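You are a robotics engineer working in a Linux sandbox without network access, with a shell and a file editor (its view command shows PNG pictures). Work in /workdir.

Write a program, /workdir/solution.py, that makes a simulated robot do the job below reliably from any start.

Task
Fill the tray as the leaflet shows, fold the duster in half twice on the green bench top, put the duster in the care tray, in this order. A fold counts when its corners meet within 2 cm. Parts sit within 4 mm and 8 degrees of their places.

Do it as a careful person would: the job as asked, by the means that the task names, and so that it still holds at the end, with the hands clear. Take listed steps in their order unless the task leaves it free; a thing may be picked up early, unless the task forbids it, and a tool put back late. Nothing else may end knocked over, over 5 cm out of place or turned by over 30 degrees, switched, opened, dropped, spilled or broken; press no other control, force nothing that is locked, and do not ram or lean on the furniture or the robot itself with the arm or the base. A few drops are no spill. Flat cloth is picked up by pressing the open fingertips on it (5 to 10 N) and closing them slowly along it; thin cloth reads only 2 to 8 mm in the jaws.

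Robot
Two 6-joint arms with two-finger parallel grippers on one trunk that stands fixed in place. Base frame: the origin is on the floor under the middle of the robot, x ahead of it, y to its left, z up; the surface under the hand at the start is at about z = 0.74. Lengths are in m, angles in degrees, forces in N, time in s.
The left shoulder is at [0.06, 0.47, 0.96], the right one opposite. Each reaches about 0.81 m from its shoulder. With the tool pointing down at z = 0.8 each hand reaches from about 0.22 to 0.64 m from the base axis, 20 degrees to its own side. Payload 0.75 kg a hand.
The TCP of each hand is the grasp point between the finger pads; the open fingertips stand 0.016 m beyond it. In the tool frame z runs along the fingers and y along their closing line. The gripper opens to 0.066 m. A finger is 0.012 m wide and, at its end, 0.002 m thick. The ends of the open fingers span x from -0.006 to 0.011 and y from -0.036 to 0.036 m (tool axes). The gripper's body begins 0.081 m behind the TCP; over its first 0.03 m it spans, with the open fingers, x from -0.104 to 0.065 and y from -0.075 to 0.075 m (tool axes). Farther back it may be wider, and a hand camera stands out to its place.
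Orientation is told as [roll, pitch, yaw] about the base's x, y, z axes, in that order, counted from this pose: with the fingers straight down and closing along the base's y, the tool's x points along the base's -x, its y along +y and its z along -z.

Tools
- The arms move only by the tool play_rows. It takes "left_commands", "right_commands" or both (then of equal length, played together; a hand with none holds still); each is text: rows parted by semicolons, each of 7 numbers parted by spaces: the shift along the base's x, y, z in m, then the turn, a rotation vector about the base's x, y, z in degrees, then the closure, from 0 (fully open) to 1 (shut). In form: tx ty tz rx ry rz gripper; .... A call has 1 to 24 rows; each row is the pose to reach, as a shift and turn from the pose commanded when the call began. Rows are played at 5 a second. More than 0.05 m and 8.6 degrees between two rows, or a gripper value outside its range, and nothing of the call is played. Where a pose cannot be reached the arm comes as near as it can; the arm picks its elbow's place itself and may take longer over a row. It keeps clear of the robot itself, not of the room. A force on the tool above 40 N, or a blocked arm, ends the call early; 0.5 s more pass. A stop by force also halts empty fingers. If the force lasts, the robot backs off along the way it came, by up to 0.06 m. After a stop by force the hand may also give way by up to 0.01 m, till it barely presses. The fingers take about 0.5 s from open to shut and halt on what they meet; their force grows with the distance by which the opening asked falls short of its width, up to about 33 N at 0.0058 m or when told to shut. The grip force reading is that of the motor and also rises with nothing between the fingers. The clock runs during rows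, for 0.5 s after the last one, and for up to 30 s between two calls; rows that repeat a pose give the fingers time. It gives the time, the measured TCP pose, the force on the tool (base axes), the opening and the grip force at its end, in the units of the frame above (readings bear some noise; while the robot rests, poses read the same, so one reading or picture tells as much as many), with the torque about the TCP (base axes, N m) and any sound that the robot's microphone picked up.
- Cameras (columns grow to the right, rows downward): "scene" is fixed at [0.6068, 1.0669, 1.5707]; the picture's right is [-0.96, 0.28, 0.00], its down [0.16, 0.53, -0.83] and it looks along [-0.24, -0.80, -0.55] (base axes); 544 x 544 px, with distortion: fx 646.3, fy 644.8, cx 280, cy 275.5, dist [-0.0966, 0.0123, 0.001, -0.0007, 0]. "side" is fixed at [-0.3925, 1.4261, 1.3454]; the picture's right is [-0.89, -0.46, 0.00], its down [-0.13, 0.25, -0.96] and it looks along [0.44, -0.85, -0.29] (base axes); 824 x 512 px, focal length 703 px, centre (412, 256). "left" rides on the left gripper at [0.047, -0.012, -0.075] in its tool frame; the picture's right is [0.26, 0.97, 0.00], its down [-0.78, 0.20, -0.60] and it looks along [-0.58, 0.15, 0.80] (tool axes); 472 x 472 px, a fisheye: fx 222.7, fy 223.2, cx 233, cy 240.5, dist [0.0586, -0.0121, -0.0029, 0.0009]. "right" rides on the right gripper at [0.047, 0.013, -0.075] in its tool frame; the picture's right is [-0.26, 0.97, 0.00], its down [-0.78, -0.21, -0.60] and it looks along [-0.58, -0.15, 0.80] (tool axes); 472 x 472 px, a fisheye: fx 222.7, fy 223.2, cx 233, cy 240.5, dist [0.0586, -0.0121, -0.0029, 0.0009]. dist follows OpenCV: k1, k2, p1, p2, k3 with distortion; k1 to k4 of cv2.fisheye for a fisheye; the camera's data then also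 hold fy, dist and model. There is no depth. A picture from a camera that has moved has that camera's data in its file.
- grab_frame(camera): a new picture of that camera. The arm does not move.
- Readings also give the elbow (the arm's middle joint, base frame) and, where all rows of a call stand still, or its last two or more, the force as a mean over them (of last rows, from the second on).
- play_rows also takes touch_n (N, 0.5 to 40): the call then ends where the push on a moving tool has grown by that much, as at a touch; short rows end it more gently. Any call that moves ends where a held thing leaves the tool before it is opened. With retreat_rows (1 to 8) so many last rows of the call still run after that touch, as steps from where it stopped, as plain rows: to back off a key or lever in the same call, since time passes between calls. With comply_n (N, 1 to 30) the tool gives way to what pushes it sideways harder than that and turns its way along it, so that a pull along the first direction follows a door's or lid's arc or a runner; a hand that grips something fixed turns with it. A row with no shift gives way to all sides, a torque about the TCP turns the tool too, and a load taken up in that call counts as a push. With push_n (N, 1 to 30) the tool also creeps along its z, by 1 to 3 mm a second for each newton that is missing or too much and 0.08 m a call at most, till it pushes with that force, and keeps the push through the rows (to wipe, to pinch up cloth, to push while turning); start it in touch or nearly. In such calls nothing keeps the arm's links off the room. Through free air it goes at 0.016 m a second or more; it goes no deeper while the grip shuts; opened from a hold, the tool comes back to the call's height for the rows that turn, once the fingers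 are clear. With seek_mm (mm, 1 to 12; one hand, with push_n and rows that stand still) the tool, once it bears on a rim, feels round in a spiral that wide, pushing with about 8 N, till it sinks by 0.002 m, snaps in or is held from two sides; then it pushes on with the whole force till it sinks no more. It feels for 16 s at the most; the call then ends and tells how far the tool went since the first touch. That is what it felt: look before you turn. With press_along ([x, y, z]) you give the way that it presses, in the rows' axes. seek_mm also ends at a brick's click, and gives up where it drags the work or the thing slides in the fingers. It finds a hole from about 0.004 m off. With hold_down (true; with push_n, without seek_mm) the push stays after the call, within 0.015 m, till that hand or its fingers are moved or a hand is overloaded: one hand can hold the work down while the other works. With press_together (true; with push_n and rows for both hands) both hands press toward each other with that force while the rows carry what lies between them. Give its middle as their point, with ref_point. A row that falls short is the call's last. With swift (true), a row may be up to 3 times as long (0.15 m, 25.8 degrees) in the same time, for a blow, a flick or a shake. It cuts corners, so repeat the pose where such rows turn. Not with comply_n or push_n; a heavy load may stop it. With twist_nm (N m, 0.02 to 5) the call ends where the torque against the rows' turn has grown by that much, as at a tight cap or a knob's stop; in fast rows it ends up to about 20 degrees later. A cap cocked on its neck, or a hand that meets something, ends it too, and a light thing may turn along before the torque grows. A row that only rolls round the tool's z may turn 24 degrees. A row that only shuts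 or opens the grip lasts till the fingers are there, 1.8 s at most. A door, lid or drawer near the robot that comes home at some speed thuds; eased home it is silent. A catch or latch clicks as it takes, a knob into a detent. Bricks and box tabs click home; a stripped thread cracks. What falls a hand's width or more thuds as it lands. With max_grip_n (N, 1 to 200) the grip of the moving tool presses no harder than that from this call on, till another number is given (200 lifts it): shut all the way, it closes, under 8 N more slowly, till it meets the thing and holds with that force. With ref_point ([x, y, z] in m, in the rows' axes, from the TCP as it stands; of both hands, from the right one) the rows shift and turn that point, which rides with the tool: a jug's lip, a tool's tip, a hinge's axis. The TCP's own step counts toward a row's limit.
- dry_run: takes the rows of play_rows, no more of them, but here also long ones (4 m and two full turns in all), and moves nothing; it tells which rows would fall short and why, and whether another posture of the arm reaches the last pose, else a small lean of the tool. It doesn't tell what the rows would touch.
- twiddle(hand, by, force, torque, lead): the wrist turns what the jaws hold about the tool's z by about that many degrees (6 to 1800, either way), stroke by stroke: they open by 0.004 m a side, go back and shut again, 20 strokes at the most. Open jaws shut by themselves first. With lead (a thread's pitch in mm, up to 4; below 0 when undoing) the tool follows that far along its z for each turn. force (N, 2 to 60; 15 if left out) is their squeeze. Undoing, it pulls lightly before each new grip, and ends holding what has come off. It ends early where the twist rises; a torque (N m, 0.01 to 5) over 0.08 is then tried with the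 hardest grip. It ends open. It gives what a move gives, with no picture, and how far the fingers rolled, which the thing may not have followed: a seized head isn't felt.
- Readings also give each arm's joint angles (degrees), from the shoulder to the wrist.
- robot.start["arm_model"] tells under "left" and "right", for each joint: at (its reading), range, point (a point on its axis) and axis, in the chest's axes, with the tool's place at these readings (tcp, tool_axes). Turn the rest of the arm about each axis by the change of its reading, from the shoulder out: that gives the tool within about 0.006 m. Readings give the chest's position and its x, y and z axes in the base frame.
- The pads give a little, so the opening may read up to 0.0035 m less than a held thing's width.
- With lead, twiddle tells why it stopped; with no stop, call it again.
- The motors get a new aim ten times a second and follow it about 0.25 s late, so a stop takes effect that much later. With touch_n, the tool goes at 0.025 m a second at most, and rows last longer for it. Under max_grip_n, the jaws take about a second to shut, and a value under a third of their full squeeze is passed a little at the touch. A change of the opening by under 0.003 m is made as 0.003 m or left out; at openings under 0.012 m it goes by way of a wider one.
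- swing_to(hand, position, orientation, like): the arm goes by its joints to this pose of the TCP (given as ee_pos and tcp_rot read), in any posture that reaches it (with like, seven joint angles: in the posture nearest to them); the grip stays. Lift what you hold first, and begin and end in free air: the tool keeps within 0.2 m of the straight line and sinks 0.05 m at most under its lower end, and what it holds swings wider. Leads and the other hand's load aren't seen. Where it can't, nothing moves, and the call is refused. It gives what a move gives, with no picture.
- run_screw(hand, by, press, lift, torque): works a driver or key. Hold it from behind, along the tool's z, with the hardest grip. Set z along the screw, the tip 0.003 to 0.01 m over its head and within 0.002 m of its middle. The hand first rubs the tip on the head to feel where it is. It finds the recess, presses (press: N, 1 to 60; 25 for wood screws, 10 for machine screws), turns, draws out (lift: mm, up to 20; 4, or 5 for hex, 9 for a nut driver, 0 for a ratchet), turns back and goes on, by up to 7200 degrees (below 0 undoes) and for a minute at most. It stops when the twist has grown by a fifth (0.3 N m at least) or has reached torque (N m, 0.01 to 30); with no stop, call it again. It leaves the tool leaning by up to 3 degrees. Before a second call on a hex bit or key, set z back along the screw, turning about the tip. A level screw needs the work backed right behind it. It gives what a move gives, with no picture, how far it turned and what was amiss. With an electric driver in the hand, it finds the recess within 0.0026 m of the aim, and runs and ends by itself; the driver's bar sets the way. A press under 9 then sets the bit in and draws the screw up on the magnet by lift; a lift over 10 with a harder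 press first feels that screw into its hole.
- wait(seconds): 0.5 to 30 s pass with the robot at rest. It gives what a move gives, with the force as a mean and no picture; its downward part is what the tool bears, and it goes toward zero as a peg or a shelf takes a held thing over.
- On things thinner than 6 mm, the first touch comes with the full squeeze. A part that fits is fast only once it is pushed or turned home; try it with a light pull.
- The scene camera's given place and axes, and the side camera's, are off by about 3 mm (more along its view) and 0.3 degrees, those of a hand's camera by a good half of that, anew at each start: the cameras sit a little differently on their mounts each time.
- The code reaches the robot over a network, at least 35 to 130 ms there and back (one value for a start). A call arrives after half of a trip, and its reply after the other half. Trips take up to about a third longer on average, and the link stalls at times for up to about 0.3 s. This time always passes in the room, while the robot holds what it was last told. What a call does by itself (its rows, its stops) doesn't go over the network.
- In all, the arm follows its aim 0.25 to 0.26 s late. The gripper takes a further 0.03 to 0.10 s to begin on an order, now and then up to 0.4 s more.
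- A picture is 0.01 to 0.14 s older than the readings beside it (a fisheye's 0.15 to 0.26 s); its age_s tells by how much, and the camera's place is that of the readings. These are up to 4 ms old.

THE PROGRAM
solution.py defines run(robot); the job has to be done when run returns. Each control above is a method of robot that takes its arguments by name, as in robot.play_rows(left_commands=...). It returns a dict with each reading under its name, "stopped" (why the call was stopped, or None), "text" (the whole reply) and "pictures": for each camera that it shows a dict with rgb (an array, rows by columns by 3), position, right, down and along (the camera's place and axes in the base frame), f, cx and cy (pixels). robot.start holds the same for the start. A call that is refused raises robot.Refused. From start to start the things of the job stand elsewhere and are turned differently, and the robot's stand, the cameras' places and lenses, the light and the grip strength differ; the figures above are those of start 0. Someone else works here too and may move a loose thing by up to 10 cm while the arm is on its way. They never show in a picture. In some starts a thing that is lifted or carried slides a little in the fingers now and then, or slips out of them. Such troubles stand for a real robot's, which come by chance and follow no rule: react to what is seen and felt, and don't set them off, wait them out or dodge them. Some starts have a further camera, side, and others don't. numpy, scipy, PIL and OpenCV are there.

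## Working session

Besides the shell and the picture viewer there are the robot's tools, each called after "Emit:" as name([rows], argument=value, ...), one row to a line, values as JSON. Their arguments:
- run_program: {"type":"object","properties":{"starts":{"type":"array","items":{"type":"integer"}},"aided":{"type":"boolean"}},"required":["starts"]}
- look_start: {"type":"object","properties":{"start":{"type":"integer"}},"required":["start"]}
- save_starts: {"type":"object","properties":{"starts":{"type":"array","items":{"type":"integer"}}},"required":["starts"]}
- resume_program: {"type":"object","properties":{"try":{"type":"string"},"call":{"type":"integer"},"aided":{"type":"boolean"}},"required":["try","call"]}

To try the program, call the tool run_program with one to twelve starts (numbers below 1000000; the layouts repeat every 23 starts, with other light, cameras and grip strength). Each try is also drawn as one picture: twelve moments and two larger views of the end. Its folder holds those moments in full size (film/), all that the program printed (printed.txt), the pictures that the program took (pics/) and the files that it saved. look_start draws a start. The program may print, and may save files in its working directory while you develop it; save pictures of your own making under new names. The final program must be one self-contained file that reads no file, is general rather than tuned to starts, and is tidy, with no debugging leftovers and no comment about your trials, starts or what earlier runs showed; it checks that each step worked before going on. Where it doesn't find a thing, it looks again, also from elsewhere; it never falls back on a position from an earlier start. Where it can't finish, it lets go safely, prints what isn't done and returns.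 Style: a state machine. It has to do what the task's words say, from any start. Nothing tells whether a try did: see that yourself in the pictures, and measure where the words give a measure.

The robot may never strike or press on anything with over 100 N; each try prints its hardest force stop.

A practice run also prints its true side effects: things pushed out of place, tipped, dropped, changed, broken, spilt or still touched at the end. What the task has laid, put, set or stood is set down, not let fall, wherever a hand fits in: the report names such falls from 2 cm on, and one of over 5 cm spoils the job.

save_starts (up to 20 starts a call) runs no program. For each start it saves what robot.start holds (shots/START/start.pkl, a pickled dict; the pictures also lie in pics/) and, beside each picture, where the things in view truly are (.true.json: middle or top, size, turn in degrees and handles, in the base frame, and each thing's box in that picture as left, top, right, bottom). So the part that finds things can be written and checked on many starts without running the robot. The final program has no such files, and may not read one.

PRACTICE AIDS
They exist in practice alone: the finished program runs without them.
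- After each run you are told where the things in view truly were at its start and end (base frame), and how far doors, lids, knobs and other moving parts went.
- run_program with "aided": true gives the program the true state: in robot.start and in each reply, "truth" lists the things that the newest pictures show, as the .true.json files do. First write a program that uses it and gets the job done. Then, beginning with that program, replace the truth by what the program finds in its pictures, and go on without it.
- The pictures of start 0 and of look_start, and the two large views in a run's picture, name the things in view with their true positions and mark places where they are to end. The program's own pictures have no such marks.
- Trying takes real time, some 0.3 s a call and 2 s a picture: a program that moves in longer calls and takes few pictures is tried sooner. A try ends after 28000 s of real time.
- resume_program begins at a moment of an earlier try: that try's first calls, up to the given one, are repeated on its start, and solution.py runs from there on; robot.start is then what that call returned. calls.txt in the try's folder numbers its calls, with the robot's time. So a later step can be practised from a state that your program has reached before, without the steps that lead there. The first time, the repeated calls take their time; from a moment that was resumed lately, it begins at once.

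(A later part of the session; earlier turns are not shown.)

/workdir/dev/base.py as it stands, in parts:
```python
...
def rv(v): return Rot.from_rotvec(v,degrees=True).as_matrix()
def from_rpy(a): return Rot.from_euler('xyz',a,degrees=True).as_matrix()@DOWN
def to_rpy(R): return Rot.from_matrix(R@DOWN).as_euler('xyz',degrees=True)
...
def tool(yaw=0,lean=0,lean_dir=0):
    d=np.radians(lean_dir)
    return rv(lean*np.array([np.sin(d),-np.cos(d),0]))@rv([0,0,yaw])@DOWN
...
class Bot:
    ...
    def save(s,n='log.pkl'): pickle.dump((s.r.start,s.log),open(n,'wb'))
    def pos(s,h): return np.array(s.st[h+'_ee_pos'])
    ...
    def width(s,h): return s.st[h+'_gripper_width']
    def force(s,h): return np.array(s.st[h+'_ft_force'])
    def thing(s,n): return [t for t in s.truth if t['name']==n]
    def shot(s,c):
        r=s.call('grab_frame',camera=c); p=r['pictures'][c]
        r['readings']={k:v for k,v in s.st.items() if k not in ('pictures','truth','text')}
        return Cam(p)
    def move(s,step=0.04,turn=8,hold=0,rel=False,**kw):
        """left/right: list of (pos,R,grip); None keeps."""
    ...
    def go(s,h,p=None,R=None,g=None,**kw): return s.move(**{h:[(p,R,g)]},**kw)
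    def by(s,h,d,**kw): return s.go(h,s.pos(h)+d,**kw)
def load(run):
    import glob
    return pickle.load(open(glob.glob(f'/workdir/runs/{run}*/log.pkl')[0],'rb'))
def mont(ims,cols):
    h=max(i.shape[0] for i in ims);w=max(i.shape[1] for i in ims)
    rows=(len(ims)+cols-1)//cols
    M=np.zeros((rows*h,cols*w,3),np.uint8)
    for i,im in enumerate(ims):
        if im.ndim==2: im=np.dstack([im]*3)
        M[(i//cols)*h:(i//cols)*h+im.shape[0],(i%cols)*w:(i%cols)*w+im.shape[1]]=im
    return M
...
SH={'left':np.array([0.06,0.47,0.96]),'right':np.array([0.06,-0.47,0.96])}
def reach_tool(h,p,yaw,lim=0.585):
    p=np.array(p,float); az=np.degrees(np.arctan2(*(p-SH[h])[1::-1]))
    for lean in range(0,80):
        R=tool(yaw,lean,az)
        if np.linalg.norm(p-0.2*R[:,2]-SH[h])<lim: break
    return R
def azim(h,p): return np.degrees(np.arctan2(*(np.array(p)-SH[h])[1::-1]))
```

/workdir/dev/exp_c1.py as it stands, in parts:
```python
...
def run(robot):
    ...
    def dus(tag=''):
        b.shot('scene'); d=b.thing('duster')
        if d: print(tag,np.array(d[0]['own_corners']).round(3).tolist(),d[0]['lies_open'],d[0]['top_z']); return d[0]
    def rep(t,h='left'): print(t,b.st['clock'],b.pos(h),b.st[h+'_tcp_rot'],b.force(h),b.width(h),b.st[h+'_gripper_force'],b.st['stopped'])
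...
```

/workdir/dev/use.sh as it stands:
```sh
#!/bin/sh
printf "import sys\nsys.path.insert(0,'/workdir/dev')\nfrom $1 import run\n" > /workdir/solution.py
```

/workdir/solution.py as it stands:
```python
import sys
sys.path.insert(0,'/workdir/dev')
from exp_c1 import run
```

Emit:
run_program(starts=[0,6], aided=true)

```text
start 0: the program ran to its end; ended at 36 s after 28 calls; force stops 0; side effects: none; picture: runs/005_start0/film.png
truly, at the start (base frame, m): wax tin middle [0.338, 0.373, 0.755], turned -179.0 degrees; oil bottle middle [0.436, 0.051, 0.782], turned -117.0 degrees; cork sanding block middle [0.385, 0.289, 0.757], turned -34.0 degrees; filler stick middle [0.327, 0.159, 0.766], turned 64.0 degrees; filler stick middle [0.399, 0.103, 0.766], turned 143.0 degrees; duster middle [0.587, 0.19, 0.762], its own corners [[0.561, 0.305, 0.745], [0.565, 0.2, 0.741], [0.689, 0.135, 0.741], [0.544, 0.22, 0.779]], 20% lying open; green bench top top [0.608, -0.05, 0.74], turned -90.0 degrees; care tray top [0.391, -0.375, 0.744], turned -90.0 degrees; care tray middle [0.428, -0.375, 0.755], turned -90.0 degrees; leaflet middle [0.753, -0.193, 0.873], turned -91.0 degrees
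truly, at the end (base frame, m): wax tin middle [0.338, 0.373, 0.755], turned -179.0 degrees; oil bottle middle [0.436, 0.051, 0.782], turned -117.0 degrees; cork sanding block middle [0.385, 0.289, 0.757], turned -34.0 degrees; filler stick middle [0.327, 0.159, 0.766], turned 64.0 degrees; filler stick middle [0.399, 0.103, 0.766], turned 143.0 degrees; duster middle [0.52, 0.284, 0.747], its own corners [[0.505, 0.47, 0.741], [0.549, 0.2, 0.756], [0.607, 0.135, 0.741], [0.41, 0.25, 0.741]], 42% lying open; green bench top top [0.608, -0.05, 0.74], turned -90.0 degrees; care tray top [0.391, -0.375, 0.744], turned -90.0 degrees; care tray middle [0.428, -0.375, 0.755], turned -90.0 degrees
above 7.4 [0.5654 0.2859 0.7786] [-0.1, 0.0, -20.2] [0.7 0.5 0. ] 0.0462 0.0 None
touch 9.5 [0.5663 0.2854 0.7572] [-0.1, -0.3, -20.2] [0.6 0.1 3.8] 0.0462 0.1 stopped in row 7 (left hand): the force on the tool changed by as much as was asked; the commanded pose now lies on the row's line, as far along as the tool got
push 11.2 [0.5687 0.2848 0.7573] [0.0, -1.0, -20.1] [-1.   0.   5.9] 0.0462 0.1 None
shut 17.1 [0.5718 0.2839 0.7554] [0.0, -1.6, -20.1] [-1.4  0.6  8.5] 0.0025 32.7 None
lift 18.3 [0.5619 0.2873 0.7813] [0.0, 1.3, -20.1] [ 0.8  0.8 -1.5] 0.0025 33.1 None
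 [[0.543, 0.295, 0.756], [0.57, 0.195, 0.741], [0.689, 0.136, 0.741], [0.591, 0.229, 0.76]] 0.23 0.79
mid [[0.508, 0.253, 0.976], [0.535, 0.293, 0.744], [0.644, 0.145, 0.741], [0.534, 0.29, 0.796]] 0.18 0.999
hang 23.8 [0.5069 0.198  1.2041] [-0.5, -40.4, -29.9] [ 2.5 -1.6  0.8] 0.0016 32.9 None
hang [[0.51, 0.203, 1.174], [0.529, 0.167, 0.964], [0.578, 0.162, 0.845], [0.48, 0.132, 0.985]] 0.1 1.215
hang [[0.51, 0.204, 1.175], [0.533, 0.168, 0.965], [0.578, 0.172, 0.845], [0.49, 0.131, 0.985]] 0.1 1.215
laid 32.0 [0.5144 0.4527 0.796 ] [0.0, -1.9, -30.1] [ 0.6 -1.2  0.1] 0.0016 33.3 None
laid [[0.501, 0.465, 0.767], [0.55, 0.2, 0.756], [0.607, 0.135, 0.741], [0.41, 0.25, 0.741]] 0.42 0.792
end [[0.505, 0.47, 0.741], [0.549, 0.2, 0.756], [0.607, 0.135, 0.741], [0.41, 0.25, 0.741]] 0.42 0.771

start 6: the program ran to its end; ended at 37 s after 28 calls; force stops 0; side effects: none; picture: runs/005_start6/film.png
truly, at the start (base frame, m): wax tin middle [0.418, 0.379, 0.755], turned -168.0 degrees; oil bottle middle [0.374, 0.233, 0.782], turned -178.0 degrees; cork sanding block middle [0.435, 0.025, 0.757], turned -112.0 degrees; filler stick middle [0.338, 0.16, 0.766], turned 67.0 degrees; filler stick middle [0.353, 0.394, 0.766], turned 33.0 degrees; duster middle [0.563, 0.243, 0.76], its own corners [[0.524, 0.363, 0.741], [0.524, 0.259, 0.746], [0.654, 0.138, 0.741], [0.562, 0.267, 0.788]], 19% lying open; green bench top top [0.608, -0.05, 0.74], turned -90.0 degrees; care tray top [0.391, -0.375, 0.744], turned -90.0 degrees; care tray middle [0.428, -0.375, 0.755], turned -90.0 degrees; leaflet middle [0.76, -0.155, 0.873], turned -90.0 degrees
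truly, at the end (base frame, m): wax tin middle [0.418, 0.379, 0.755], turned -168.0 degrees; oil bottle middle [0.374, 0.233, 0.782], turned -178.0 degrees; cork sanding block middle [0.435, 0.025, 0.757], turned -112.0 degrees; filler stick middle [0.338, 0.16, 0.766], turned 67.0 degrees; filler stick middle [0.353, 0.394, 0.766], turned 33.0 degrees; duster middle [0.539, 0.299, 0.75], its own corners [[0.554, 0.487, 0.741], [0.552, 0.264, 0.741], [0.555, 0.167, 0.742], [0.48, 0.249, 0.754]], 30% lying open; green bench top top [0.608, -0.05, 0.74], turned -90.0 degrees; care tray top [0.391, -0.375, 0.744], turned -90.0 degrees; care tray middle [0.428, -0.375, 0.755], turned -90.0 degrees
above 8.2 [0.5298 0.3443 0.7795] [0.1, -0.2, -14.8] [-0.1 -0.5  1.1] 0.0452 0.0 None
touch 10.3 [0.5305 0.3438 0.7577] [0.2, -0.3, -14.9] [ 1.4 -1.2  3.5] 0.0452 0.1 stopped in row 7 (left hand): the force on the tool changed by as much as was asked; the commanded pose now lies on the row's line, as far along as the tool got
push 12.0 [0.5315 0.3432 0.7576] [0.3, -0.6, -14.9] [-2.4  0.2  8.5] 0.0452 0.0 None
shut 16.7 [0.5334 0.3435 0.7573] [0.3, -0.9, -15.3] [-2.4 -0.1  2. ] 0.0043 0.3 stopped in row 11 (left hand): the held thing left the tool; the commanded pose is now the measured one
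lift 18.0 [0.5297 0.3442 0.7958] [0.3, 0.5, -15.4] [-0.7  0.3 -1.5] 0.0018 33.4 None
 [[0.524, 0.341, 0.76], [0.526, 0.268, 0.746], [0.649, 0.138, 0.741], [0.563, 0.276, 0.787]] 0.19 0.802
mid [[0.52, 0.254, 0.975], [0.575, 0.23, 0.759], [0.642, 0.143, 0.741], [0.515, 0.289, 0.801]] 0.16 1.017
hang 23.8 [0.5078 0.1967 1.1901] [-0.3, -39.0, -29.6] [ 3.2 -1.4  3. ] 0.0018 33.2 None
hang [[0.516, 0.193, 1.159], [0.54, 0.209, 0.945], [0.544, 0.135, 0.852], [0.487, 0.179, 0.99]] 0.09 1.207
hang [[0.516, 0.193, 1.159], [0.545, 0.21, 0.946], [0.545, 0.138, 0.852], [0.49, 0.182, 0.989]] 0.09 1.208
laid 32.5 [0.5127 0.4542 0.7965] [-0.1, -1.6, -29.9] [0.6 0.6 0.6] 0.0018 33.1 None
laid [[0.518, 0.469, 0.756], [0.552, 0.264, 0.741], [0.555, 0.167, 0.742], [0.48, 0.249, 0.754]] 0.28 0.801
end [[0.554, 0.487, 0.741], [0.552, 0.264, 0.741], [0.555, 0.167, 0.742], [0.48, 0.249, 0.754]] 0.3 0.776
```

```bash
cd /workdir/dev; cat > show.py <<'E'
import sys,glob,cv2,numpy as np
from base import mont
run=sys.argv[1]; pat=sys.argv[2] if len(sys.argv)>2 else '*'
sl=eval('slice('+sys.argv[3]+')') if len(sys.argv)>3 else slice(None)
fs=[f for f in sorted(sum([glob.glob(f'/workdir/runs/{run}/pics/{p}.png') for p in pat.split(',')],[])) if '/000_' not in f][sl]
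cols=int(sys.argv[4]) if len(sys.argv)>4 else 4
S=1600//cols
ims=[]
for f in fs:
    im=cv2.imread(f); k=S/max(im.shape[:2]); im=cv2.resize(im,None,fx=k,fy=k,interpolation=cv2.INTER_AREA if k<1 else cv2.INTER_CUBIC)
    cv2.putText(im,f.split('/')[-1][:-4],(3,16),0,0.55,(0,0,255),2); ims.append(im)
cv2.imwrite('/workdir/dev/a.png',mont(ims,cols))
E
python3 show.py 005_start0
```

```text
(no output)
```

View /workdir/dev/a.png

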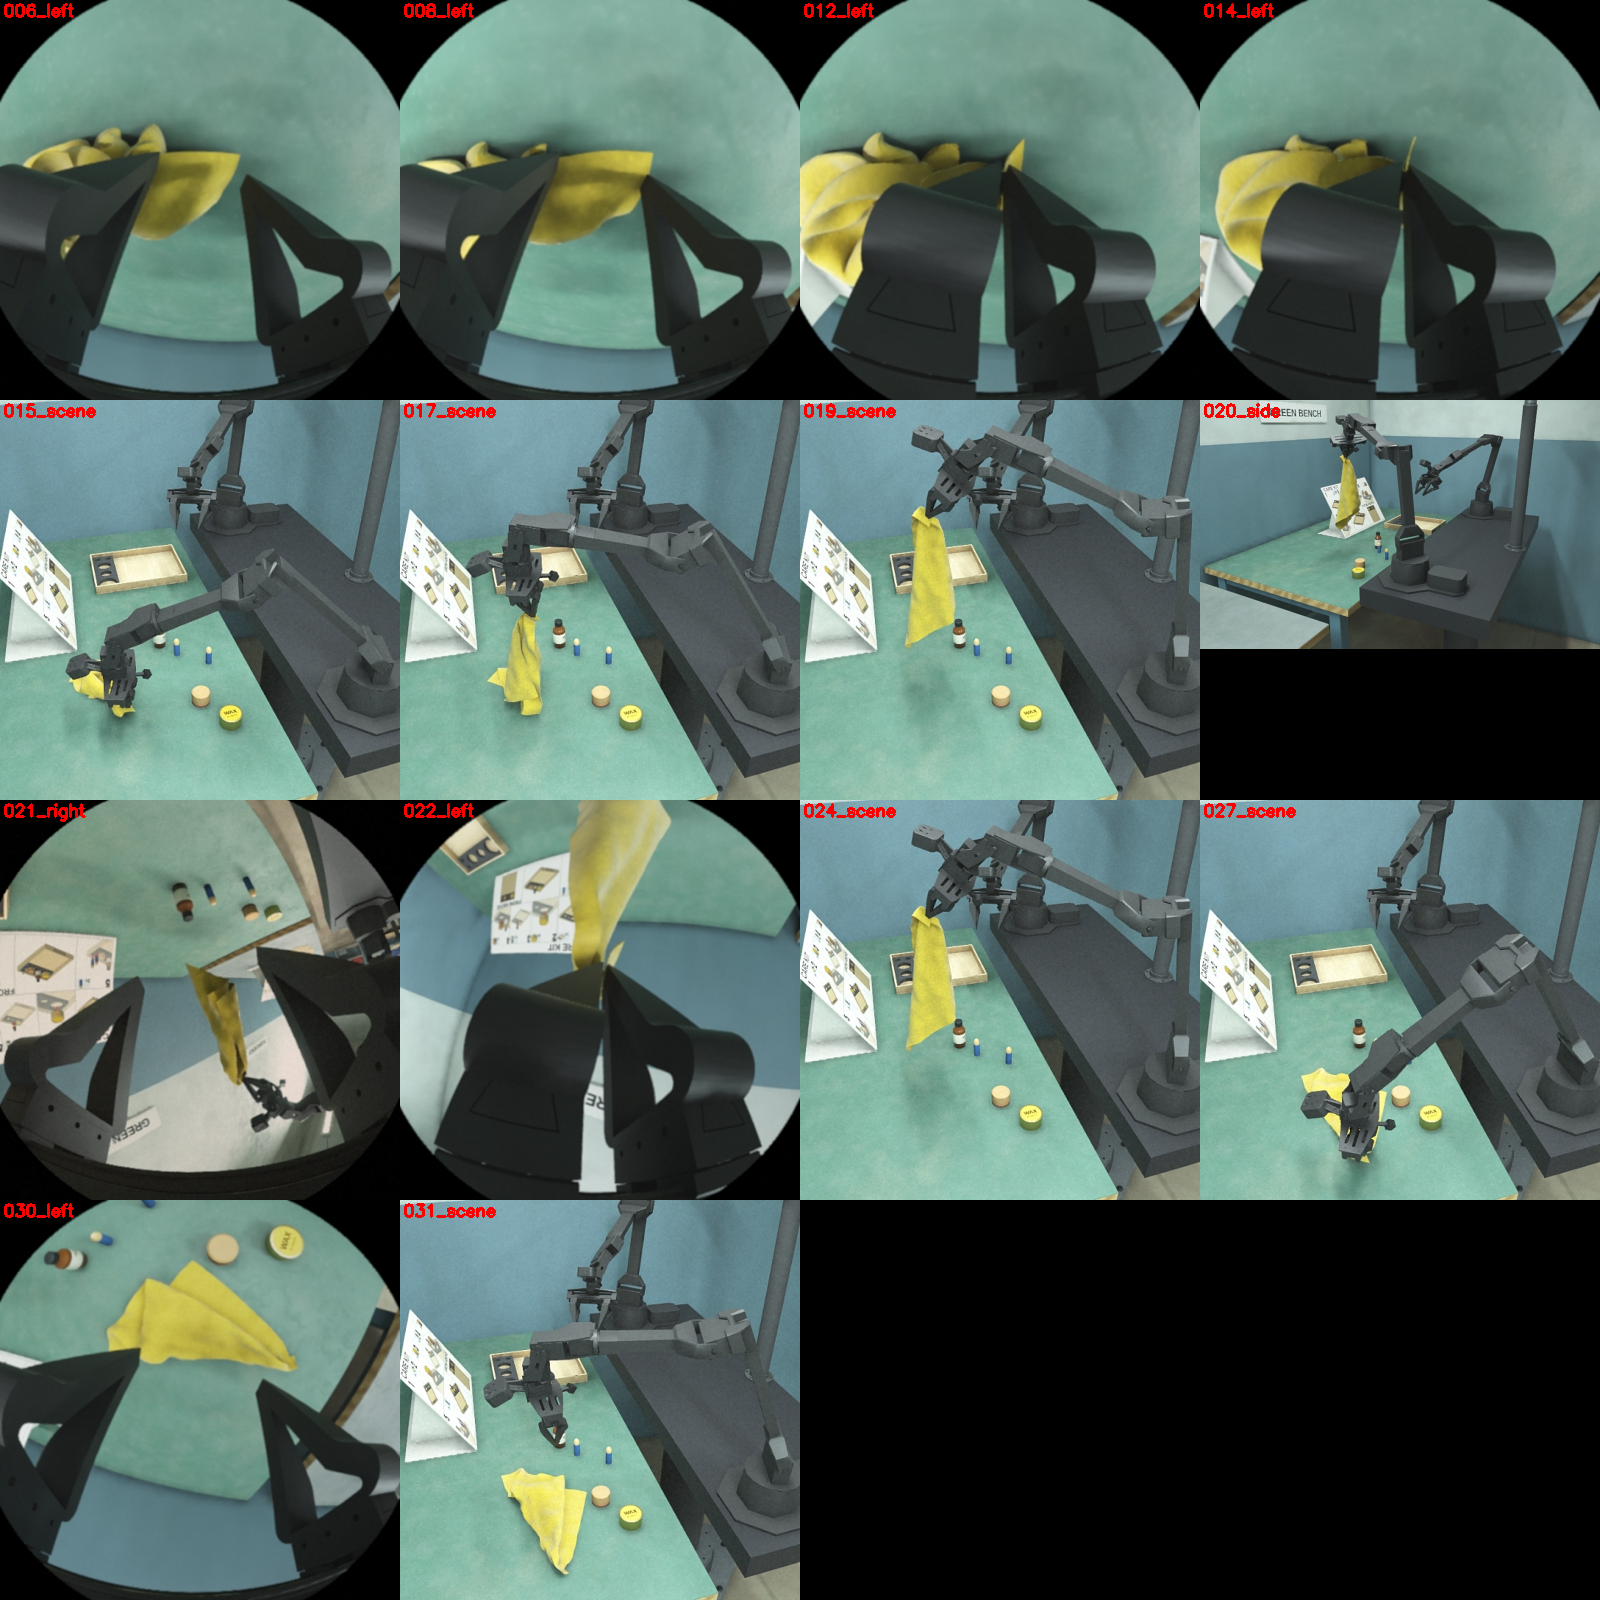

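```bash
cd /workdir/dev; cat > cl.py <<'E'
from base import *
PARTS=('wax tin','oil bottle','cork sanding block','filler stick')
def unit(v): v=np.array(v,float); return v/np.linalg.norm(v)
def P3(p,z): return np.array([p[0],p[1],z])
def fit_tool(h,p,cdir,lim=0.59):
    """closing line along cdir (deg), lean about it only if enough, else toward the shoulder"""
    az=azim(h,p); yaw=cdir-90
    yaw=az+(yaw-az+90)%180-90
    for lean in range(0,50):
        R=tool(yaw,lean,yaw)
        if np.linalg.norm(p-0.2*R[:,2]-SH[h])<lim: return R
    return reach_tool(h,p,az)
class CB(Bot):
    def dus(b,tag='',cam='scene'):
        b.shot(cam); d=b.thing('duster')
        if d:
            c=np.array(d[0]['own_corners']); b.d=d[0]
            print(f"{b.st['clock']:.0f}",tag,' '.join('(%d %d %d)'%tuple(x) for x in c*1000),d[0]['lies_open'],d[0]['top_z']); return c
        print(tag,'not seen')
    def rep(b,t,h='left'): print('  ',t,h[0],b.pos(h),b.force(h),b.width(h),(b.st['stopped'] or '')[:60])
    def clear(b):
        parts=[t for t in b.truth if t['name'] in PARTS]
        b.go('right',[0.3,-0.4,1.0],tool(0))
        for t in sorted(parts,key=lambda t:-t['foot_top_z'][1]):
            p=P3(t['centre'],max(0.765,t['foot_top_z'][1]-0.01)); R=reach_tool('left',p,azim('left',p))
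            b.go('left',P3(p,0.87),R,0,step=0.049,hold=1); b.go('left',p,R,hold=1); b.move(left=[(None,None,1)])
            b.move(left=[(P3(p,0.9),),([0.3,0.78,0.9],tool(0))],step=0.049); b.move(left=[(None,None,0)])
    def pinch(b,spec,opening=0.04,push=6):
        """spec: hand->(xy,cdir)"""
        g=1-opening/0.066; T={}
        for h,(p,cd) in spec.items():
            p=P3(p,0.756); T[h]=(p,fit_tool(h,p,cd))
        b.move(**{h:[(P3(b.pos(h),max(0.86,b.pos(h)[2])),None,g),(p+[0,0,0.08],R,g)] for h,(p,R) in T.items()},hold=1)
        b.move(**{h:[(p+[0,0,0.03],R)] for h,(p,R) in T.items()},hold=2)
        for h,(p,R) in T.items():
            b.go(h,p+[0,0,0.012],R,hold=2,step=0.01)
            b.go(h,p-[0,0,0.025],R,touch_n=4,step=0.005)
            b.shot(h)
            for k in range(3):
                r=b.move(**{h:[(None,None,x) for x in np.linspace(1-b.width(h)/0.066,1,9)[1:]]},push_n=push,hold=1)
                if not r['stopped']: break
            b.rep('pinched',h)
            b.by(h,[0,0,0.018],hold=1)
        return T
    def letgo(b,hs,g=0.6):
        b.move(**{h:[(None,None,g)] for h in hs},hold=2)
        b.move(**{h:[(b.pos(h)+[0,0,0.1],)] for h in hs},step=0.02)
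    def view(b,tag,c=(0.42,0.02)):
        b.move(left=[([c[0]-0.02,c[1]+0.13,1.05],tool(0,-10,0),0)],right=[([c[0]-0.02,c[1]-0.13,1.05],tool(0,-10,0),0)],hold=2)
        b.shot('right'); return b.dus(tag,'left')
def ang(v): return np.degrees(np.arctan2(v[1],v[0]))
E
cat > exp_c2.py <<'E'
from cl import *
def run(robot):
  b=CB(robot)
  try:
    d=b.thing('duster')[0]; c=np.array(d['own_corners']); m=np.array(d['centre'])
    tray=[t for t in b.truth if t['name']=='care tray'][0]['top']
    b.clear()
    u=unit((m-c[0])[:2]); p=c[0,:2]+0.018*u
    b.pinch({'left':(p,azim('left',p)+90)})
    b.go('left',[0.42,0.1,1.2],tool(-45,30,-45),step=0.03,hold=5)
    b.move(left=[([0.40,-0.06,1.15],tool(-45,40,-55)),([0.40,0.0,1.0],tool(-45,20,-55)),([0.40,0.15,0.85],tool(-30,0,0)),([0.40,0.28,0.775],tool(-20,0,0))],step=0.03,hold=1)
    b.go('right',[0.38,-0.02,1.0],tool(30),hold=2)
    c=b.dus('kite','right')
    i=1 if c[1,2]>c[3,2] else 3
    u=unit(unit((c[0]-c[i])[:2])+unit((c[2]-c[i])[:2])); p=c[i,:2]+0.018*u
    b.pinch({'right':(p,ang(u))})
    b.dus('both')
    y=0.02;W=0.125
    def both(x,z,w=W,lean=0): return dict(left=([x,y+w,z],reach_tool('left',[x,y+w,z],0)),right=([x,y-w,z],reach_tool('right',[x,y-w,z],0)))
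    def path(L,**k): 
        L=[both(*a) for a in L]; return b.move(left=[a['left'] for a in L],right=[a['right'] for a in L],**k)
    path([(0.42,0.85,0.1),(0.42,1.1,0.11)],step=0.03,hold=3); b.dus('hang'); b.rep('h');b.rep('h','right')
    path([(0.42,1.1,W)],step=0.01,hold=3); b.dus('hang'); b.rep('h');b.rep('h','right')
    path([(0.58,1.07),(0.57,1.02),(0.50,0.92),(0.40,0.82),(0.29,0.775)],step=0.03,hold=2); b.dus('laid')
    b.letgo(('left','right')); c=b.view('flat')
    far=np.argsort(-c[:,0])[:2]; far=far[np.argsort(-c[far,1])]; near=np.argsort(c[:,0])[:2]; near=near[np.argsort(-c[near,1])]
    m=c.mean(0); spec={};tg={}
    for h,i,j in zip(('left','right'),near,far):
        u=unit((m-c[i])[:2]); spec[h]=(c[i,:2]+0.018*u,ang(u)); tg[h]=c[j,:2]+0.018*unit((m-c[j])[:2])
    T=b.pinch(spec)
    W={h:[] for h in T}
    for t in np.linspace(0,1,13)[1:]:
        for h in T:
            p=P3(T[h][0][:2]*(1-t)+tg[h]*t,0.77+0.09*np.sin(np.pi*t)); yaw=to_rpy(T[h][1])[2]
            W[h].append((p,reach_tool(h,p,yaw)))
    b.move(**W,step=0.02,hold=2); b.dus('fold1 held')
    b.letgo(('left','right')); c=b.view('fold1')
    A=(c[near[0]]+c[far[0]])[:2]/2; B=(c[near[1]]+c[far[1]])[:2]/2; u=unit(B-A); v=np.array([u[1],-u[0]]); v*=-np.sign(v[0])
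    p=A+0.02*u+0.06*v; q=B-0.02*u+0.06*v
    T=b.pinch({'left':(p,ang(u))}); yaw=to_rpy(T['left'][1])[2]
    b.go('right',[0.3,-0.4,1.0],tool(0))
    W=[]
    for t in np.linspace(0,1,13)[1:]:
        x=P3(p*(1-t)+q*t,0.772+0.09*np.sin(np.pi*t)); W.append((x,reach_tool('left',x,yaw)))
    b.move(left=W,step=0.02,hold=2); b.dus('fold2 held')
    b.letgo(('left',)); c=b.view('fold2')
  finally: b.save()
E
./use.sh exp_c2
```

```text
(no output)
```

Emit:
run_program(starts=[0,3,6,14], aided=true)

```text
start 0: the program crashed; ended at 53 s after 26 calls; force stops 0; side effects: none; picture: runs/006_start0/film.png
truly, at the start (base frame, m): wax tin middle [0.338, 0.373, 0.755], turned -179.0 degrees; oil bottle middle [0.436, 0.051, 0.782], turned -117.0 degrees; cork sanding block middle [0.385, 0.289, 0.757], turned -34.0 degrees; filler stick middle [0.327, 0.159, 0.766], turned 64.0 degrees; filler stick middle [0.399, 0.103, 0.766], turned 143.0 degrees; duster middle [0.587, 0.19, 0.762], its own corners [[0.561, 0.305, 0.745], [0.565, 0.2, 0.741], [0.689, 0.135, 0.741], [0.544, 0.22, 0.779]], 20% lying open; green bench top top [0.608, -0.05, 0.74], turned -90.0 degrees; care tray top [0.391, -0.375, 0.744], turned -90.0 degrees; care tray middle [0.428, -0.375, 0.755], turned -90.0 degrees; leaflet middle [0.753, -0.193, 0.873], turned -91.0 degrees
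truly, at the end (base frame, m): wax tin middle [0.277, 0.766, 0.768], turned -151.0 degrees; oil bottle middle [0.344, 0.739, 0.757], turned -123.0 degrees; cork sanding block middle [0.303, 0.878, 0.762], turned -172.0 degrees; filler stick middle [0.288, 0.737, 0.748], turned 162.0 degrees; filler stick middle [0.415, 0.764, 0.748], turned 156.0 degrees; duster middle [0.587, 0.19, 0.762], its own corners [[0.561, 0.305, 0.745], [0.565, 0.2, 0.741], [0.689, 0.135, 0.741], [0.544, 0.22, 0.779]], 20% lying open; green bench top top [0.608, -0.05, 0.74], turned -90.0 degrees; care tray top [0.391, -0.375, 0.744], turned -90.0 degrees; care tray middle [0.428, -0.375, 0.755], turned -90.0 degrees; sample box lid flap middle [0.428, 1.071, 0.741], turned to 0.0 degrees (shut 90.0, open 0.0); sample box right lid wing middle [0.328, 1.163, 0.741], turned to 0.0 degrees (shut 90.0, open 0.0); sample box lid middle [0.428, 1.166, 0.741], turned to 0.0 degrees (shut 90.0, open 0.0)
truly, parts that move: sample box lid flap turns from 90 (shut) to 0 (open) degrees: 0 at the start, 0 to 0 on the way, 0 at the end; sample box right lid wing turns from 90 (shut) to 0 (open) degrees: 0 at the start, 0 to 0 on the way, 0 at the end; sample box lid turns from 90 (shut) to 0 (open) degrees: 0 at the start, 0 to 0 on the way, 0 at the end
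Traceback (most recent call last):
  File "/workdir/dev/exp_c2.py", line 9, in run
    b.pinch({'left':(p,azim('left',p)+90)})
                       ~~~~^^^^^^^^^^
  File "/workdir/dev/base.py", line 116, in azim
    def azim(h,p): return np.degrees(np.arctan2(*(np.array(p)-SH[h])[1::-1]))
                                                  ~~~~~~~~~~~^~~~~~
ValueError: operands could not be broadcast together with shapes (2,) (3,)

start 3: the program crashed; ended at 53 s after 26 calls; force stops 0; side effects: care wax on the floor; picture: runs/006_start3/film.png
truly, at the start (base frame, m): wax tin middle [0.296, 0.396, 0.755], turned 66.0 degrees; oil bottle middle [0.49, 0.39, 0.782], turned -102.0 degrees; cork sanding block middle [0.368, 0.135, 0.757], turned -20.0 degrees; filler stick middle [0.406, 0.189, 0.766], turned 169.0 degrees; filler stick middle [0.396, 0.076, 0.766], turned 174.0 degrees; duster middle [0.544, 0.205, 0.757], its own corners [[0.521, 0.317, 0.741], [0.547, 0.227, 0.74], [0.617, 0.09, 0.741], [0.493, 0.219, 0.773]], 20% lying open; green bench top top [0.608, -0.05, 0.74], turned -90.0 degrees; care tray top [0.391, -0.375, 0.744], turned -90.0 degrees
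truly, at the end (base frame, m): wax tin middle [0.168, 0.748, 0.597], turned 11.0 degrees; oil bottle middle [0.349, 0.738, 0.757], turned -128.0 degrees; cork sanding block middle [0.342, 0.793, 0.757], turned 169.0 degrees; filler stick middle [0.31, 0.782, 0.766], turned -159.0 degrees; filler stick middle [0.495, 0.84, 0.748], turned -174.0 degrees; duster middle [0.544, 0.205, 0.757], its own corners [[0.521, 0.317, 0.741], [0.547, 0.227, 0.74], [0.617, 0.09, 0.741], [0.493, 0.219, 0.773]], 20% lying open; green bench top top [0.608, -0.05, 0.74], turned -90.0 degrees; care tray top [0.391, -0.375, 0.744], turned -90.0 degrees; care tray middle [0.428, -0.375, 0.755], turned -90.0 degrees; sample box lid flap middle [0.428, 1.071, 0.741], turned to 0.0 degrees (shut 90.0, open 0.0); sample box lid middle [0.428, 1.166, 0.741], turned to 0.0 degrees (shut 90.0, open 0.0)
truly, parts that move: sample box lid flap turns from 90 (shut) to 0 (open) degrees: 0 at the start, 0 to 0 on the way, 0 at the end; sample box lid turns from 90 (shut) to 0 (open) degrees: 0 at the start, 0 to 0 on the way, 0 at the end
Traceback (most recent call last):
  File "/workdir/dev/exp_c2.py", line 9, in run
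    b.pinch({'left':(p,azim('left',p)+90)})
                       ~~~~^^^^^^^^^^
  File "/workdir/dev/base.py", line 116, in azim
    def azim(h,p): return np.degrees(np.arctan2(*(np.array(p)-SH[h])[1::-1]))
                                                  ~~~~~~~~~~~^~~~~~
ValueError: operands could not be broadcast together with shapes (2,) (3,)

start 6: the program crashed; ended at 54 s after 26 calls; force stops 0; side effects: care wax on the floor; care block on the floor; picture: runs/006_start6/film.png
truly, at the start (base frame, m): wax tin middle [0.418, 0.379, 0.755], turned -168.0 degrees; oil bottle middle [0.374, 0.233, 0.782], turned -178.0 degrees; cork sanding block middle [0.435, 0.025, 0.757], turned -112.0 degrees; filler stick middle [0.338, 0.16, 0.766], turned 67.0 degrees; filler stick middle [0.353, 0.394, 0.766], turned 33.0 degrees; duster middle [0.563, 0.243, 0.76], its own corners [[0.524, 0.363, 0.741], [0.524, 0.259, 0.746], [0.654, 0.138, 0.741], [0.562, 0.267, 0.788]], 19% lying open; green bench top top [0.608, -0.05, 0.74], turned -90.0 degrees; care tray top [0.391, -0.375, 0.744], turned -90.0 degrees; care tray middle [0.428, -0.375, 0.755], turned -90.0 degrees; leaflet middle [0.76, -0.155, 0.873], turned -90.0 degrees
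truly, at the end (base frame, m): wax tin middle [0.15, 0.829, 0.043], turned -83.0 degrees; oil bottle middle [0.354, 0.751, 0.757], turned -114.0 degrees; cork sanding block middle [-0.332, 0.73, 0.022], turned -43.0 degrees; filler stick middle [0.318, 0.805, 0.748], turned 154.0 degrees; filler stick middle [0.296, 0.736, 0.748], turned 5.0 degrees; duster middle [0.563, 0.243, 0.76], its own corners [[0.524, 0.363, 0.741], [0.524, 0.259, 0.746], [0.654, 0.138, 0.741], [0.562, 0.267, 0.788]], 19% lying open; green bench top top [0.608, -0.05, 0.74], turned -90.0 degrees; care tray top [0.391, -0.375, 0.744], turned -90.0 degrees; care tray middle [0.428, -0.375, 0.755], turned -90.0 degrees; sample box lid flap middle [0.428, 1.071, 0.741], turned to 0.0 degrees (shut 90.0, open 0.0); sample box right lid wing middle [0.328, 1.163, 0.741], turned to 0.0 degrees (shut 90.0, open 0.0); sample box lid middle [0.428, 1.166, 0.741], turned to 0.0 degrees (shut 90.0, open 0.0)
truly, parts that move: sample box lid flap turns from 90 (shut) to 0 (open) degrees: 0 at the start, 0 to 0 on the way, 0 at the end; sample box right lid wing turns from 90 (shut) to 0 (open) degrees: 0 at the start, 0 to 0 on the way, 0 at the end; sample box lid turns from 90 (shut) to 0 (open) degrees: 0 at the start, 0 to 0 on the way, 0 at the end
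Traceback (most recent call last):
  File "/workdir/dev/exp_c2.py", line 9, in run
    b.pinch({'left':(p,azim('left',p)+90)})
                       ~~~~^^^^^^^^^^
  File "/workdir/dev/base.py", line 116, in azim
    def azim(h,p): return np.degrees(np.arctan2(*(np.array(p)-SH[h])[1::-1]))
                                                  ~~~~~~~~~~~^~~~~~
ValueError: operands could not be broadcast together with shapes (2,) (3,)

start 14: the program crashed; ended at 52 s after 26 calls; force stops 0; side effects: care wax on the floor; picture: runs/006_start14/film.png
truly, at the start (base frame, m): wax tin middle [0.331, 0.308, 0.755], turned -148.0 degrees; oil bottle middle [0.457, 0.38, 0.782], turned 13.0 degrees; cork sanding block middle [0.278, 0.077, 0.757], turned -145.0 degrees; filler stick middle [0.317, 0.181, 0.766], turned -156.0 degrees; filler stick middle [0.424, 0.265, 0.766], turned 46.0 degrees; duster middle [0.537, 0.177, 0.759], its own corners [[0.496, 0.287, 0.741], [0.536, 0.191, 0.741], [0.633, 0.1, 0.741], [0.482, 0.167, 0.767]], 20% lying open; green bench top top [0.608, -0.05, 0.74], turned -90.0 degrees; care tray top [0.391, -0.375, 0.744], turned -90.0 degrees; care tray middle [0.428, -0.375, 0.755], turned -90.0 degrees
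truly, at the end (base frame, m): wax tin middle [0.36, 0.766, 0.767], turned -51.0 degrees; oil bottle middle [0.236, 0.813, 0.757], turned 62.0 degrees; cork sanding block middle [0.274, 0.738, 0.762], turned 41.0 degrees; filler stick middle [0.28, 0.779, 0.766], turned -107.0 degrees; filler stick middle [0.279, 0.833, 0.748], turned -157.0 degrees; duster middle [0.537, 0.177, 0.759], its own corners [[0.496, 0.287, 0.741], [0.536, 0.191, 0.741], [0.633, 0.1, 0.741], [0.482, 0.167, 0.767]], 20% lying open; green bench top top [0.608, -0.05, 0.74], turned -90.0 degrees; care tray top [0.391, -0.375, 0.744], turned -90.0 degrees; care tray middle [0.428, -0.375, 0.755], turned -90.0 degrees; sample box lid flap middle [0.428, 1.071, 0.741], turned to 0.0 degrees (shut 90.0, open 0.0); sample box right lid wing middle [0.328, 1.163, 0.741], turned to 0.0 degrees (shut 90.0, open 0.0); sample box lid middle [0.428, 1.166, 0.741], turned to 0.0 degrees (shut 90.0, open 0.0)
truly, parts that move: sample box lid flap turns from 90 (shut) to 0 (open) degrees: 0 at the start, 0 to 0 on the way, 0 at the end; sample box right lid wing turns from 90 (shut) to 0 (open) degrees: 0 at the start, 0 to 0 on the way, 0 at the end; sample box lid turns from 90 (shut) to 0 (open) degrees: 0 at the start, 0 to 0 on the way, 0 at the end
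Traceback (most recent call last):
  File "/workdir/dev/exp_c2.py", line 9, in run
    b.pinch({'left':(p,azim('left',p)+90)})
                       ~~~~^^^^^^^^^^
  File "/workdir/dev/base.py", line 116, in azim
    def azim(h,p): return np.degrees(np.arctan2(*(np.array(p)-SH[h])[1::-1]))
                                                  ~~~~~~~~~~~^~~~~~
ValueError: operands could not be broadcast together with shapes (2,) (3,)
```

```bash
cd /workdir/dev; sed -i 's/^def azim.*/def azim(h,p): return np.degrees(np.arctan2(p[1]-SH[h][1],p[0]-SH[h][0]))/' base.py
cat > mock.py <<'E'
import sys,json,os,importlib
from base import *
class Mock:
    class Refused(Exception): pass
    def __init__(s,n=0):
        s.start=pickle.load(open(f'/workdir/shots/{n}/start.pkl','rb'))
        s.start['truth']=json.load(open(f'/workdir/shots/{n}/pics/000_scene.true.json'))['things']
        s.st={k:v for k,v in s.start.items() if k!='pictures'}
    def play_rows(s,**k):
        n=set()
        for h in('left','right'):
            if h+'_commands' in k:
                rows=np.array([[float(x) for x in r.split()] for r in k[h+'_commands'].split(';')]); assert len(rows)<=24; n.add(len(rows))
                d=np.diff(np.vstack([np.zeros(7),rows]),axis=0); m=3 if k.get('swift') else 1
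                assert np.linalg.norm(d[:,:3],axis=1).max()<0.05*m,d
                assert np.isfinite(rows).all()
                r=rows[-1]; p=np.array(s.st[h+'_ee_pos'])+r[:3]; p[2]=max(p[2],0.756)
                s.st[h+'_ee_pos']=list(p); s.st[h+'_tcp_rot']=list(to_rpy(rv(r[3:6])@from_rpy(s.st[h+'_tcp_rot']))); s.st[h+'_gripper_width']=max(0.002,0.066*(1-r[6]))
        assert len(n)==1
        s.st['clock']+=0.2*len(rows)+0.5
        return dict(s.st,pictures={})
    def grab_frame(s,camera): return dict(stopped=None,pictures={camera:s.start['pictures'][camera]},truth=s.start['truth'])
    def wait(s,seconds): return dict(s.st,pictures={})
if __name__=='__main__':
    os.chdir('/tmp'); importlib.import_module(sys.argv[1]).run(Mock())
E
sed -i 's/(\[0.3,0.78,0.9\],tool(0))\],step=0.049)/([0.3+0.05*k,0.80,0.9],tool(0)),([0.3+0.05*k,0.80,0.8],)],step=0.049)/; s/for t in sorted(parts,key=lambda t:-t\[.foot_top_z.\]\[1\]):/for k,t in enumerate(sorted(parts,key=lambda t:-t["foot_top_z"][1])):/; s/b.move(left=\[(None,None,0)\])$/b.move(left=[(None,None,0)]); b.by("left",[0,0,0.08])/' cl.py; python3 mock.py exp_c2 | tail -3
```

```text
   pinched l [0.5258 0.2014 0.756 ] [-0.2 -0.5  0. ] 0.002 
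155 fold2 held (561 305 745) (565 200 741) (689 135 741) (544 220 779) 0.2 0.805
160 fold2 (561 305 745) (565 200 741) (689 135 741) (544 220 779) 0.2 0.805
```

Emit:
run_program(starts=[0,3,14], aided=true)

```text
start 0: the program ran to its end; ended at 186 s after 99 calls; force stops 0; side effects: none; picture: runs/007_start0/film.png
truly, at the start (base frame, m): wax tin middle [0.338, 0.373, 0.755], turned -179.0 degrees; oil bottle middle [0.436, 0.051, 0.782], turned -117.0 degrees; cork sanding block middle [0.385, 0.289, 0.757], turned -34.0 degrees; filler stick middle [0.327, 0.159, 0.766], turned 64.0 degrees; filler stick middle [0.399, 0.103, 0.766], turned 143.0 degrees; duster middle [0.587, 0.19, 0.762], its own corners [[0.561, 0.305, 0.745], [0.565, 0.2, 0.741], [0.689, 0.135, 0.741], [0.544, 0.22, 0.779]], 20% lying open; green bench top top [0.608, -0.05, 0.74], turned -90.0 degrees; care tray top [0.391, -0.375, 0.744], turned -90.0 degrees; care tray middle [0.428, -0.375, 0.755], turned -90.0 degrees; leaflet middle [0.753, -0.193, 0.873], turned -91.0 degrees
truly, at the end (base frame, m): wax tin middle [0.5, 0.797, 0.755], turned -163.0 degrees; oil bottle middle [0.305, 0.807, 0.782], turned -66.0 degrees; cork sanding block middle [0.437, 0.8, 0.757], turned -8.0 degrees; filler stick middle [0.347, 0.798, 0.766], turned 108.0 degrees; filler stick middle [0.402, 0.801, 0.766], turned -168.0 degrees; duster middle [0.453, 0.045, 0.744], its own corners [[0.565, 0.141, 0.742], [0.591, 0.119, 0.741], [0.461, -0.146, 0.741], [0.301, 0.073, 0.747]], 62% lying open; green bench top top [0.608, -0.05, 0.74], turned -90.0 degrees; care tray top [0.391, -0.375, 0.744], turned -90.0 degrees; care tray middle [0.428, -0.375, 0.755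], turned -90.0 degrees; leaflet middle [0.753, -0.193, 0.873], turned -91.0 degrees
truly, parts that move: sample box lid flap turns from 90 (shut) to 0 (open) degrees: 0 at the start, 0 to 0 on the way, 0 at the end; sample box right lid wing turns from 90 (shut) to 0 (open) degrees: 0 at the start, 0 to 0 on the way, 0 at the end; sample box lid turns from 90 (shut) to 0 (open) degrees: 0 at the start, 0 to 0 on the way, 0 at the end
   pinched l [0.5668 0.2909 0.7548] [-2.8  0.1  6.5] 0.0032 
94 kite (385 286 771) (364 101 741) (366 -57 741) (490 40 745) 0.41 0.772
   pinched r [0.4762 0.0531 0.7586] [-3.4 -4.   8.4] 0.0018 
110 both (384 287 771) (370 102 741) (371 -65 741) (476 55 750) 0.4 0.772
116 hang (411 128 1093) (417 123 821) (402 -147 857) (424 -85 1098) 0.21 1.103
   h l [0.4217 0.1279 1.0969] [-3.3  2.3 -3.4] 0.0016 
   h r [ 0.4222 -0.0865  1.1082] [-2.6 -2.4 -2.1] 0.0016 
117 hang (410 143 1095) (415 144 821) (389 -128 833) (423 -101 1080) 0.16 1.096
   h l [0.4207 0.142  1.0987] [-1.6  1.9 -1. ] 0.0014 
   h r [ 0.4215 -0.102   1.0902] [2.2 3.5 1. ] 0.0016 
123 laid (277 145 773) (550 109 741) (487 -175 741) (284 -107 772) 0.82 0.78
128 flat (272 171 745) (550 109 741) (487 -175 741) (213 -96 743) 0.97 0.753
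   pinched l [0.283  0.152  0.7548] [-1.5  1.1  7.4] 0.0018 
   pinched r [ 0.2299 -0.0856  0.7829] [ 0.  -0.2  0.6] 0.035 
154 fold1 held (531 94 769) (586 111 741) (457 -154 741) (297 66 747) 0.61 0.777
161 fold1 (562 132 744) (586 111 741) (457 -154 741) (297 66 747) 0.62 0.768
   pinched l [0.521  0.152  0.7548] [-0.6  0.5  6. ] 0.0 
181 fold2 held (565 141 742) (591 119 741) (461 -146 741) (301 73 747) 0.62 0.768
186 fold2 (565 141 742) (591 119 741) (461 -146 741) (301 73 747) 0.62 0.768

start 3: the program ran to its end; ended at 179 s after 97 calls; force stops 0; side effects: none; picture: runs/007_start3/film.png
truly, at the start (base frame, m): wax tin middle [0.296, 0.396, 0.755], turned 66.0 degrees; oil bottle middle [0.49, 0.39, 0.782], turned -102.0 degrees; cork sanding block middle [0.368, 0.135, 0.757], turned -20.0 degrees; filler stick middle [0.406, 0.189, 0.766], turned 169.0 degrees; filler stick middle [0.396, 0.076, 0.766], turned 174.0 degrees; duster middle [0.544, 0.205, 0.757], its own corners [[0.521, 0.317, 0.741], [0.547, 0.227, 0.74], [0.617, 0.09, 0.741], [0.493, 0.219, 0.773]], 20% lying open; green bench top top [0.608, -0.05, 0.74], turned -90.0 degrees; care tray top [0.391, -0.375, 0.744], turned -90.0 degrees
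truly, at the end (base frame, m): wax tin middle [0.529, 0.799, 0.767], turned 101.0 degrees; oil bottle middle [0.304, 0.802, 0.782], turned -94.0 degrees; cork sanding block middle [0.465, 0.789, 0.757], turned 25.0 degrees; filler stick middle [0.354, 0.797, 0.766], turned -152.0 degrees; filler stick middle [0.406, 0.795, 0.766], turned -136.0 degrees; duster middle [0.481, 0.121, 0.754], its own corners [[0.403, 0.087, 0.741], [0.495, 0.159, 0.761], [0.51, 0.056, 0.741], [0.482, 0.074, 0.741]], 19% lying open; green bench top top [0.608, -0.05, 0.74], turned -90.0 degrees; care tray top [0.391, -0.375, 0.744], turned -90.0 degrees
truly, parts that move: sample box lid flap turns from 90 (shut) to 0 (open) degrees: 0 at the start, 0 to 0 on the way, 0 at the end; sample box lid turns from 90 (shut) to 0 (open) degrees: 0 at the start, 0 to 0 on the way, 0 at the end; sample box left lid wing turns from 90 (shut) to 0 (open) degrees: 0 at the start, 0 to 0 on the way, 0 at the end
   pinched l [0.5254 0.3004 0.7567] [-0.3  0.8  7.4] 0.0032 
92 kite (388 279 741) (479 224 741) (334 52 741) (347 89 741) 0.31 0.791
   pinched r [0.3279 0.0969 0.7534] [-3.9 -7.4  7.4] 0.0 
103 both (388 279 741) (479 224 741) (334 52 741) (347 89 741) 0.31 0.792
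108 hang (413 126 1054) (457 181 965) (417 67 823) (422 85 888) 0.11 1.111
   h l [0.4228 0.1282 1.098 ] [-3.8  3.2 -2.1] 0.0028 
   h r [ 0.4229 -0.0834  1.1133] [-2.9 -3.8 -3.9] 0.0 
110 hang (412 141 1050) (457 198 961) (412 86 817) (419 103 881) 0.11 1.107
   h l [0.4232 0.1417 1.0934] [ 3.4 -3.4  2.5] 0.0028 
   h r [ 0.4237 -0.1017  1.0913] [4.1 4.1 2.8] 0.0 
116 laid (278 147 741) (431 209 748) (506 69 741) (472 60 741) 0.29 0.795
121 flat (274 150 741) (432 209 748) (506 69 741) (472 60 741) 0.31 0.792
   pinched l [0.4326 0.1877 0.7572] [-1.1 -0.6  6.5] 0.0018 
   pinched r [0.2936 0.1574 0.7545] [-0.9 -0.7  8. ] 0.0024 
162 fold1 held (435 93 754) (498 147 767) (511 58 741) (483 73 741) 0.16 0.784
167 fold1 (403 87 741) (495 159 761) (510 56 741) (482 74 741) 0.19 0.789
   pinched l [0.5033 0.0931 0.8611] [10.  -4.7  4. ] 0.0147 
176 fold2 held (403 87 741) (495 159 761) (510 56 741) (482 74 741) 0.19 0.789
179 fold2 (403 87 741) (495 159 761) (510 56 741) (482 74 741) 0.19 0.789

start 14: the program ran to its end; ended at 171 s after 99 calls; force stops 0; side effects: none; picture: runs/007_start14/film.png
truly, at the start (base frame, m): wax tin middle [0.331, 0.308, 0.755], turned -148.0 degrees; oil bottle middle [0.457, 0.38, 0.782], turned 13.0 degrees; cork sanding block middle [0.278, 0.077, 0.757], turned -145.0 degrees; filler stick middle [0.317, 0.181, 0.766], turned -156.0 degrees; filler stick middle [0.424, 0.265, 0.766], turned 46.0 degrees; duster middle [0.537, 0.177, 0.759], its own corners [[0.496, 0.287, 0.741], [0.536, 0.191, 0.741], [0.633, 0.1, 0.741], [0.482, 0.167, 0.767]], 20% lying open; green bench top top [0.608, -0.05, 0.74], turned -90.0 degrees; care tray top [0.391, -0.375, 0.744], turned -90.0 degrees; care tray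 middle [0.428, -0.375, 0.755], turned -90.0 degrees
truly, at the end (base frame, m): wax tin middle [0.49, 0.804, 0.755], turned -115.0 degrees; oil bottle middle [0.293, 0.805, 0.782], turned 25.0 degrees; cork sanding block middle [0.425, 0.805, 0.757], turned -89.0 degrees; filler stick middle [0.335, 0.805, 0.766], turned -107.0 degrees; filler stick middle [0.394, 0.8, 0.766], turned 76.0 degrees; duster middle [0.457, 0.146, 0.749], its own corners [[0.297, 0.187, 0.742], [0.455, 0.255, 0.741], [0.618, 0.079, 0.741], [0.444, 0.017, 0.741]], 55% lying open; green bench top top [0.608, -0.05, 0.74], turned -90.0 degrees; care tray top [0.391, -0.375, 0.744], turned -90.0 degrees; care tray middle [0.428, -0.375, 0.755], turned -90.0 degrees
truly, parts that move: sample box lid flap turns from 90 (shut) to 0 (open) degrees: 0 at the start, 0 to 0 on the way, 0 at the end; sample box right lid wing turns from 90 (shut) to 0 (open) degrees: 0 at the start, 0 to 0 on the way, 0 at the end; sample box lid turns from 90 (shut) to 0 (open) degrees: 0 at the start, 0 to 0 on the way, 0 at the end; sample box left lid wing turns from 90 (shut) to 0 (open) degrees: 0 at the start, 0 to 0 on the way, 0 at the end
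   pinched l [0.5059 0.2708 0.7579] [-0.8 -0.2  7.1] 0.0016 
89 kite (418 -12 1076) (445 49 896) (478 -52 780) (430 7 932) 0.13 1.132
   pinched r [ 0.3761 -0.056   0.9525] [0.8 1.  1. ] 0.0 
100 both (409 -8 1080) (443 37 896) (437 -39 778) (427 15 939) 0.1 1.132
105 hang (408 133 1067) (373 146 858) (487 105 767) (416 124 916) 0.13 1.122
   h l [0.4121 0.1312 1.1126] [-1.4  1.3 -1.6] 0.0016 
   h r [ 0.4199 -0.0831  1.0953] [-1.1 -0.5 -1.6] 0.0 
106 hang (414 147 1056) (378 147 848) (496 125 756) (426 132 905) 0.12 1.111
   h l [0.4209 0.1448 1.1028] [ 1.2 -0.2  1.5] 0.0016 
   h r [ 0.4224 -0.1032  1.0954] [3.7 3.9 1.8] 0.0 
112 laid (282 168 741) (437 224 741) (613 83 741) (451 17 741) 0.47 0.779
117 flat (284 169 741) (437 224 741) (613 83 741) (451 17 741) 0.47 0.779
   pinched l [0.4415 0.2025 0.7586] [-0.6 -0.5  5.9] 0.0 
   pinched r [0.3043 0.1715 0.7631] [-1.7 -4.5  2.8] 0.0148 
139 fold1 held (285 171 742) (434 243 741) (616 85 741) (444 17 741) 0.52 0.779
145 fold1 (285 171 742) (434 243 741) (618 89 741) (444 17 741) 0.52 0.779
   pinched l [0.4865 0.2117 0.7584] [0.9 0.3 7.7] 0.0 
165 fold2 held (297 187 742) (455 255 741) (618 79 741) (444 17 741) 0.55 0.779
170 fold2 (297 187 742) (455 255 741) (618 79 741) (444 17 741) 0.55 0.779
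```

```bash
cd /workdir/dev; python3 - <<'E'
from base import *
for run in ('007_start0','007_start3','007_start14'):
    st,log=load(run)
    for i,(n,k,r) in enumerate(log):
        if r.get('stopped') and 'changed by as much' not in r['stopped']: print(run,i,r['clock'],r['stopped'][:200],r['left_ee_pos'],r['right_ee_pos'])
        for kk in r:
            if 'short' in kk or 'sound' in kk: print(run,i,kk,str(r[kk])[:200])
E
python3 show.py 007_start0 '*' 0,16
```

```text
007_start0 67 139.9 stopped in row 7 (left hand): the held thing left the tool; the commanded pose is now the measured one [0.282, 0.1539, 0.7548] [0.2291, -0.0873, 0.786]
007_start3 94 179.0 stopped in row 1 (left hand): the arm was blocked (hand on the other arm); the commanded pose is now the measured one [0.5044, 0.0962, 0.8783] [0.4341, 0.0809, 0.8707]
```

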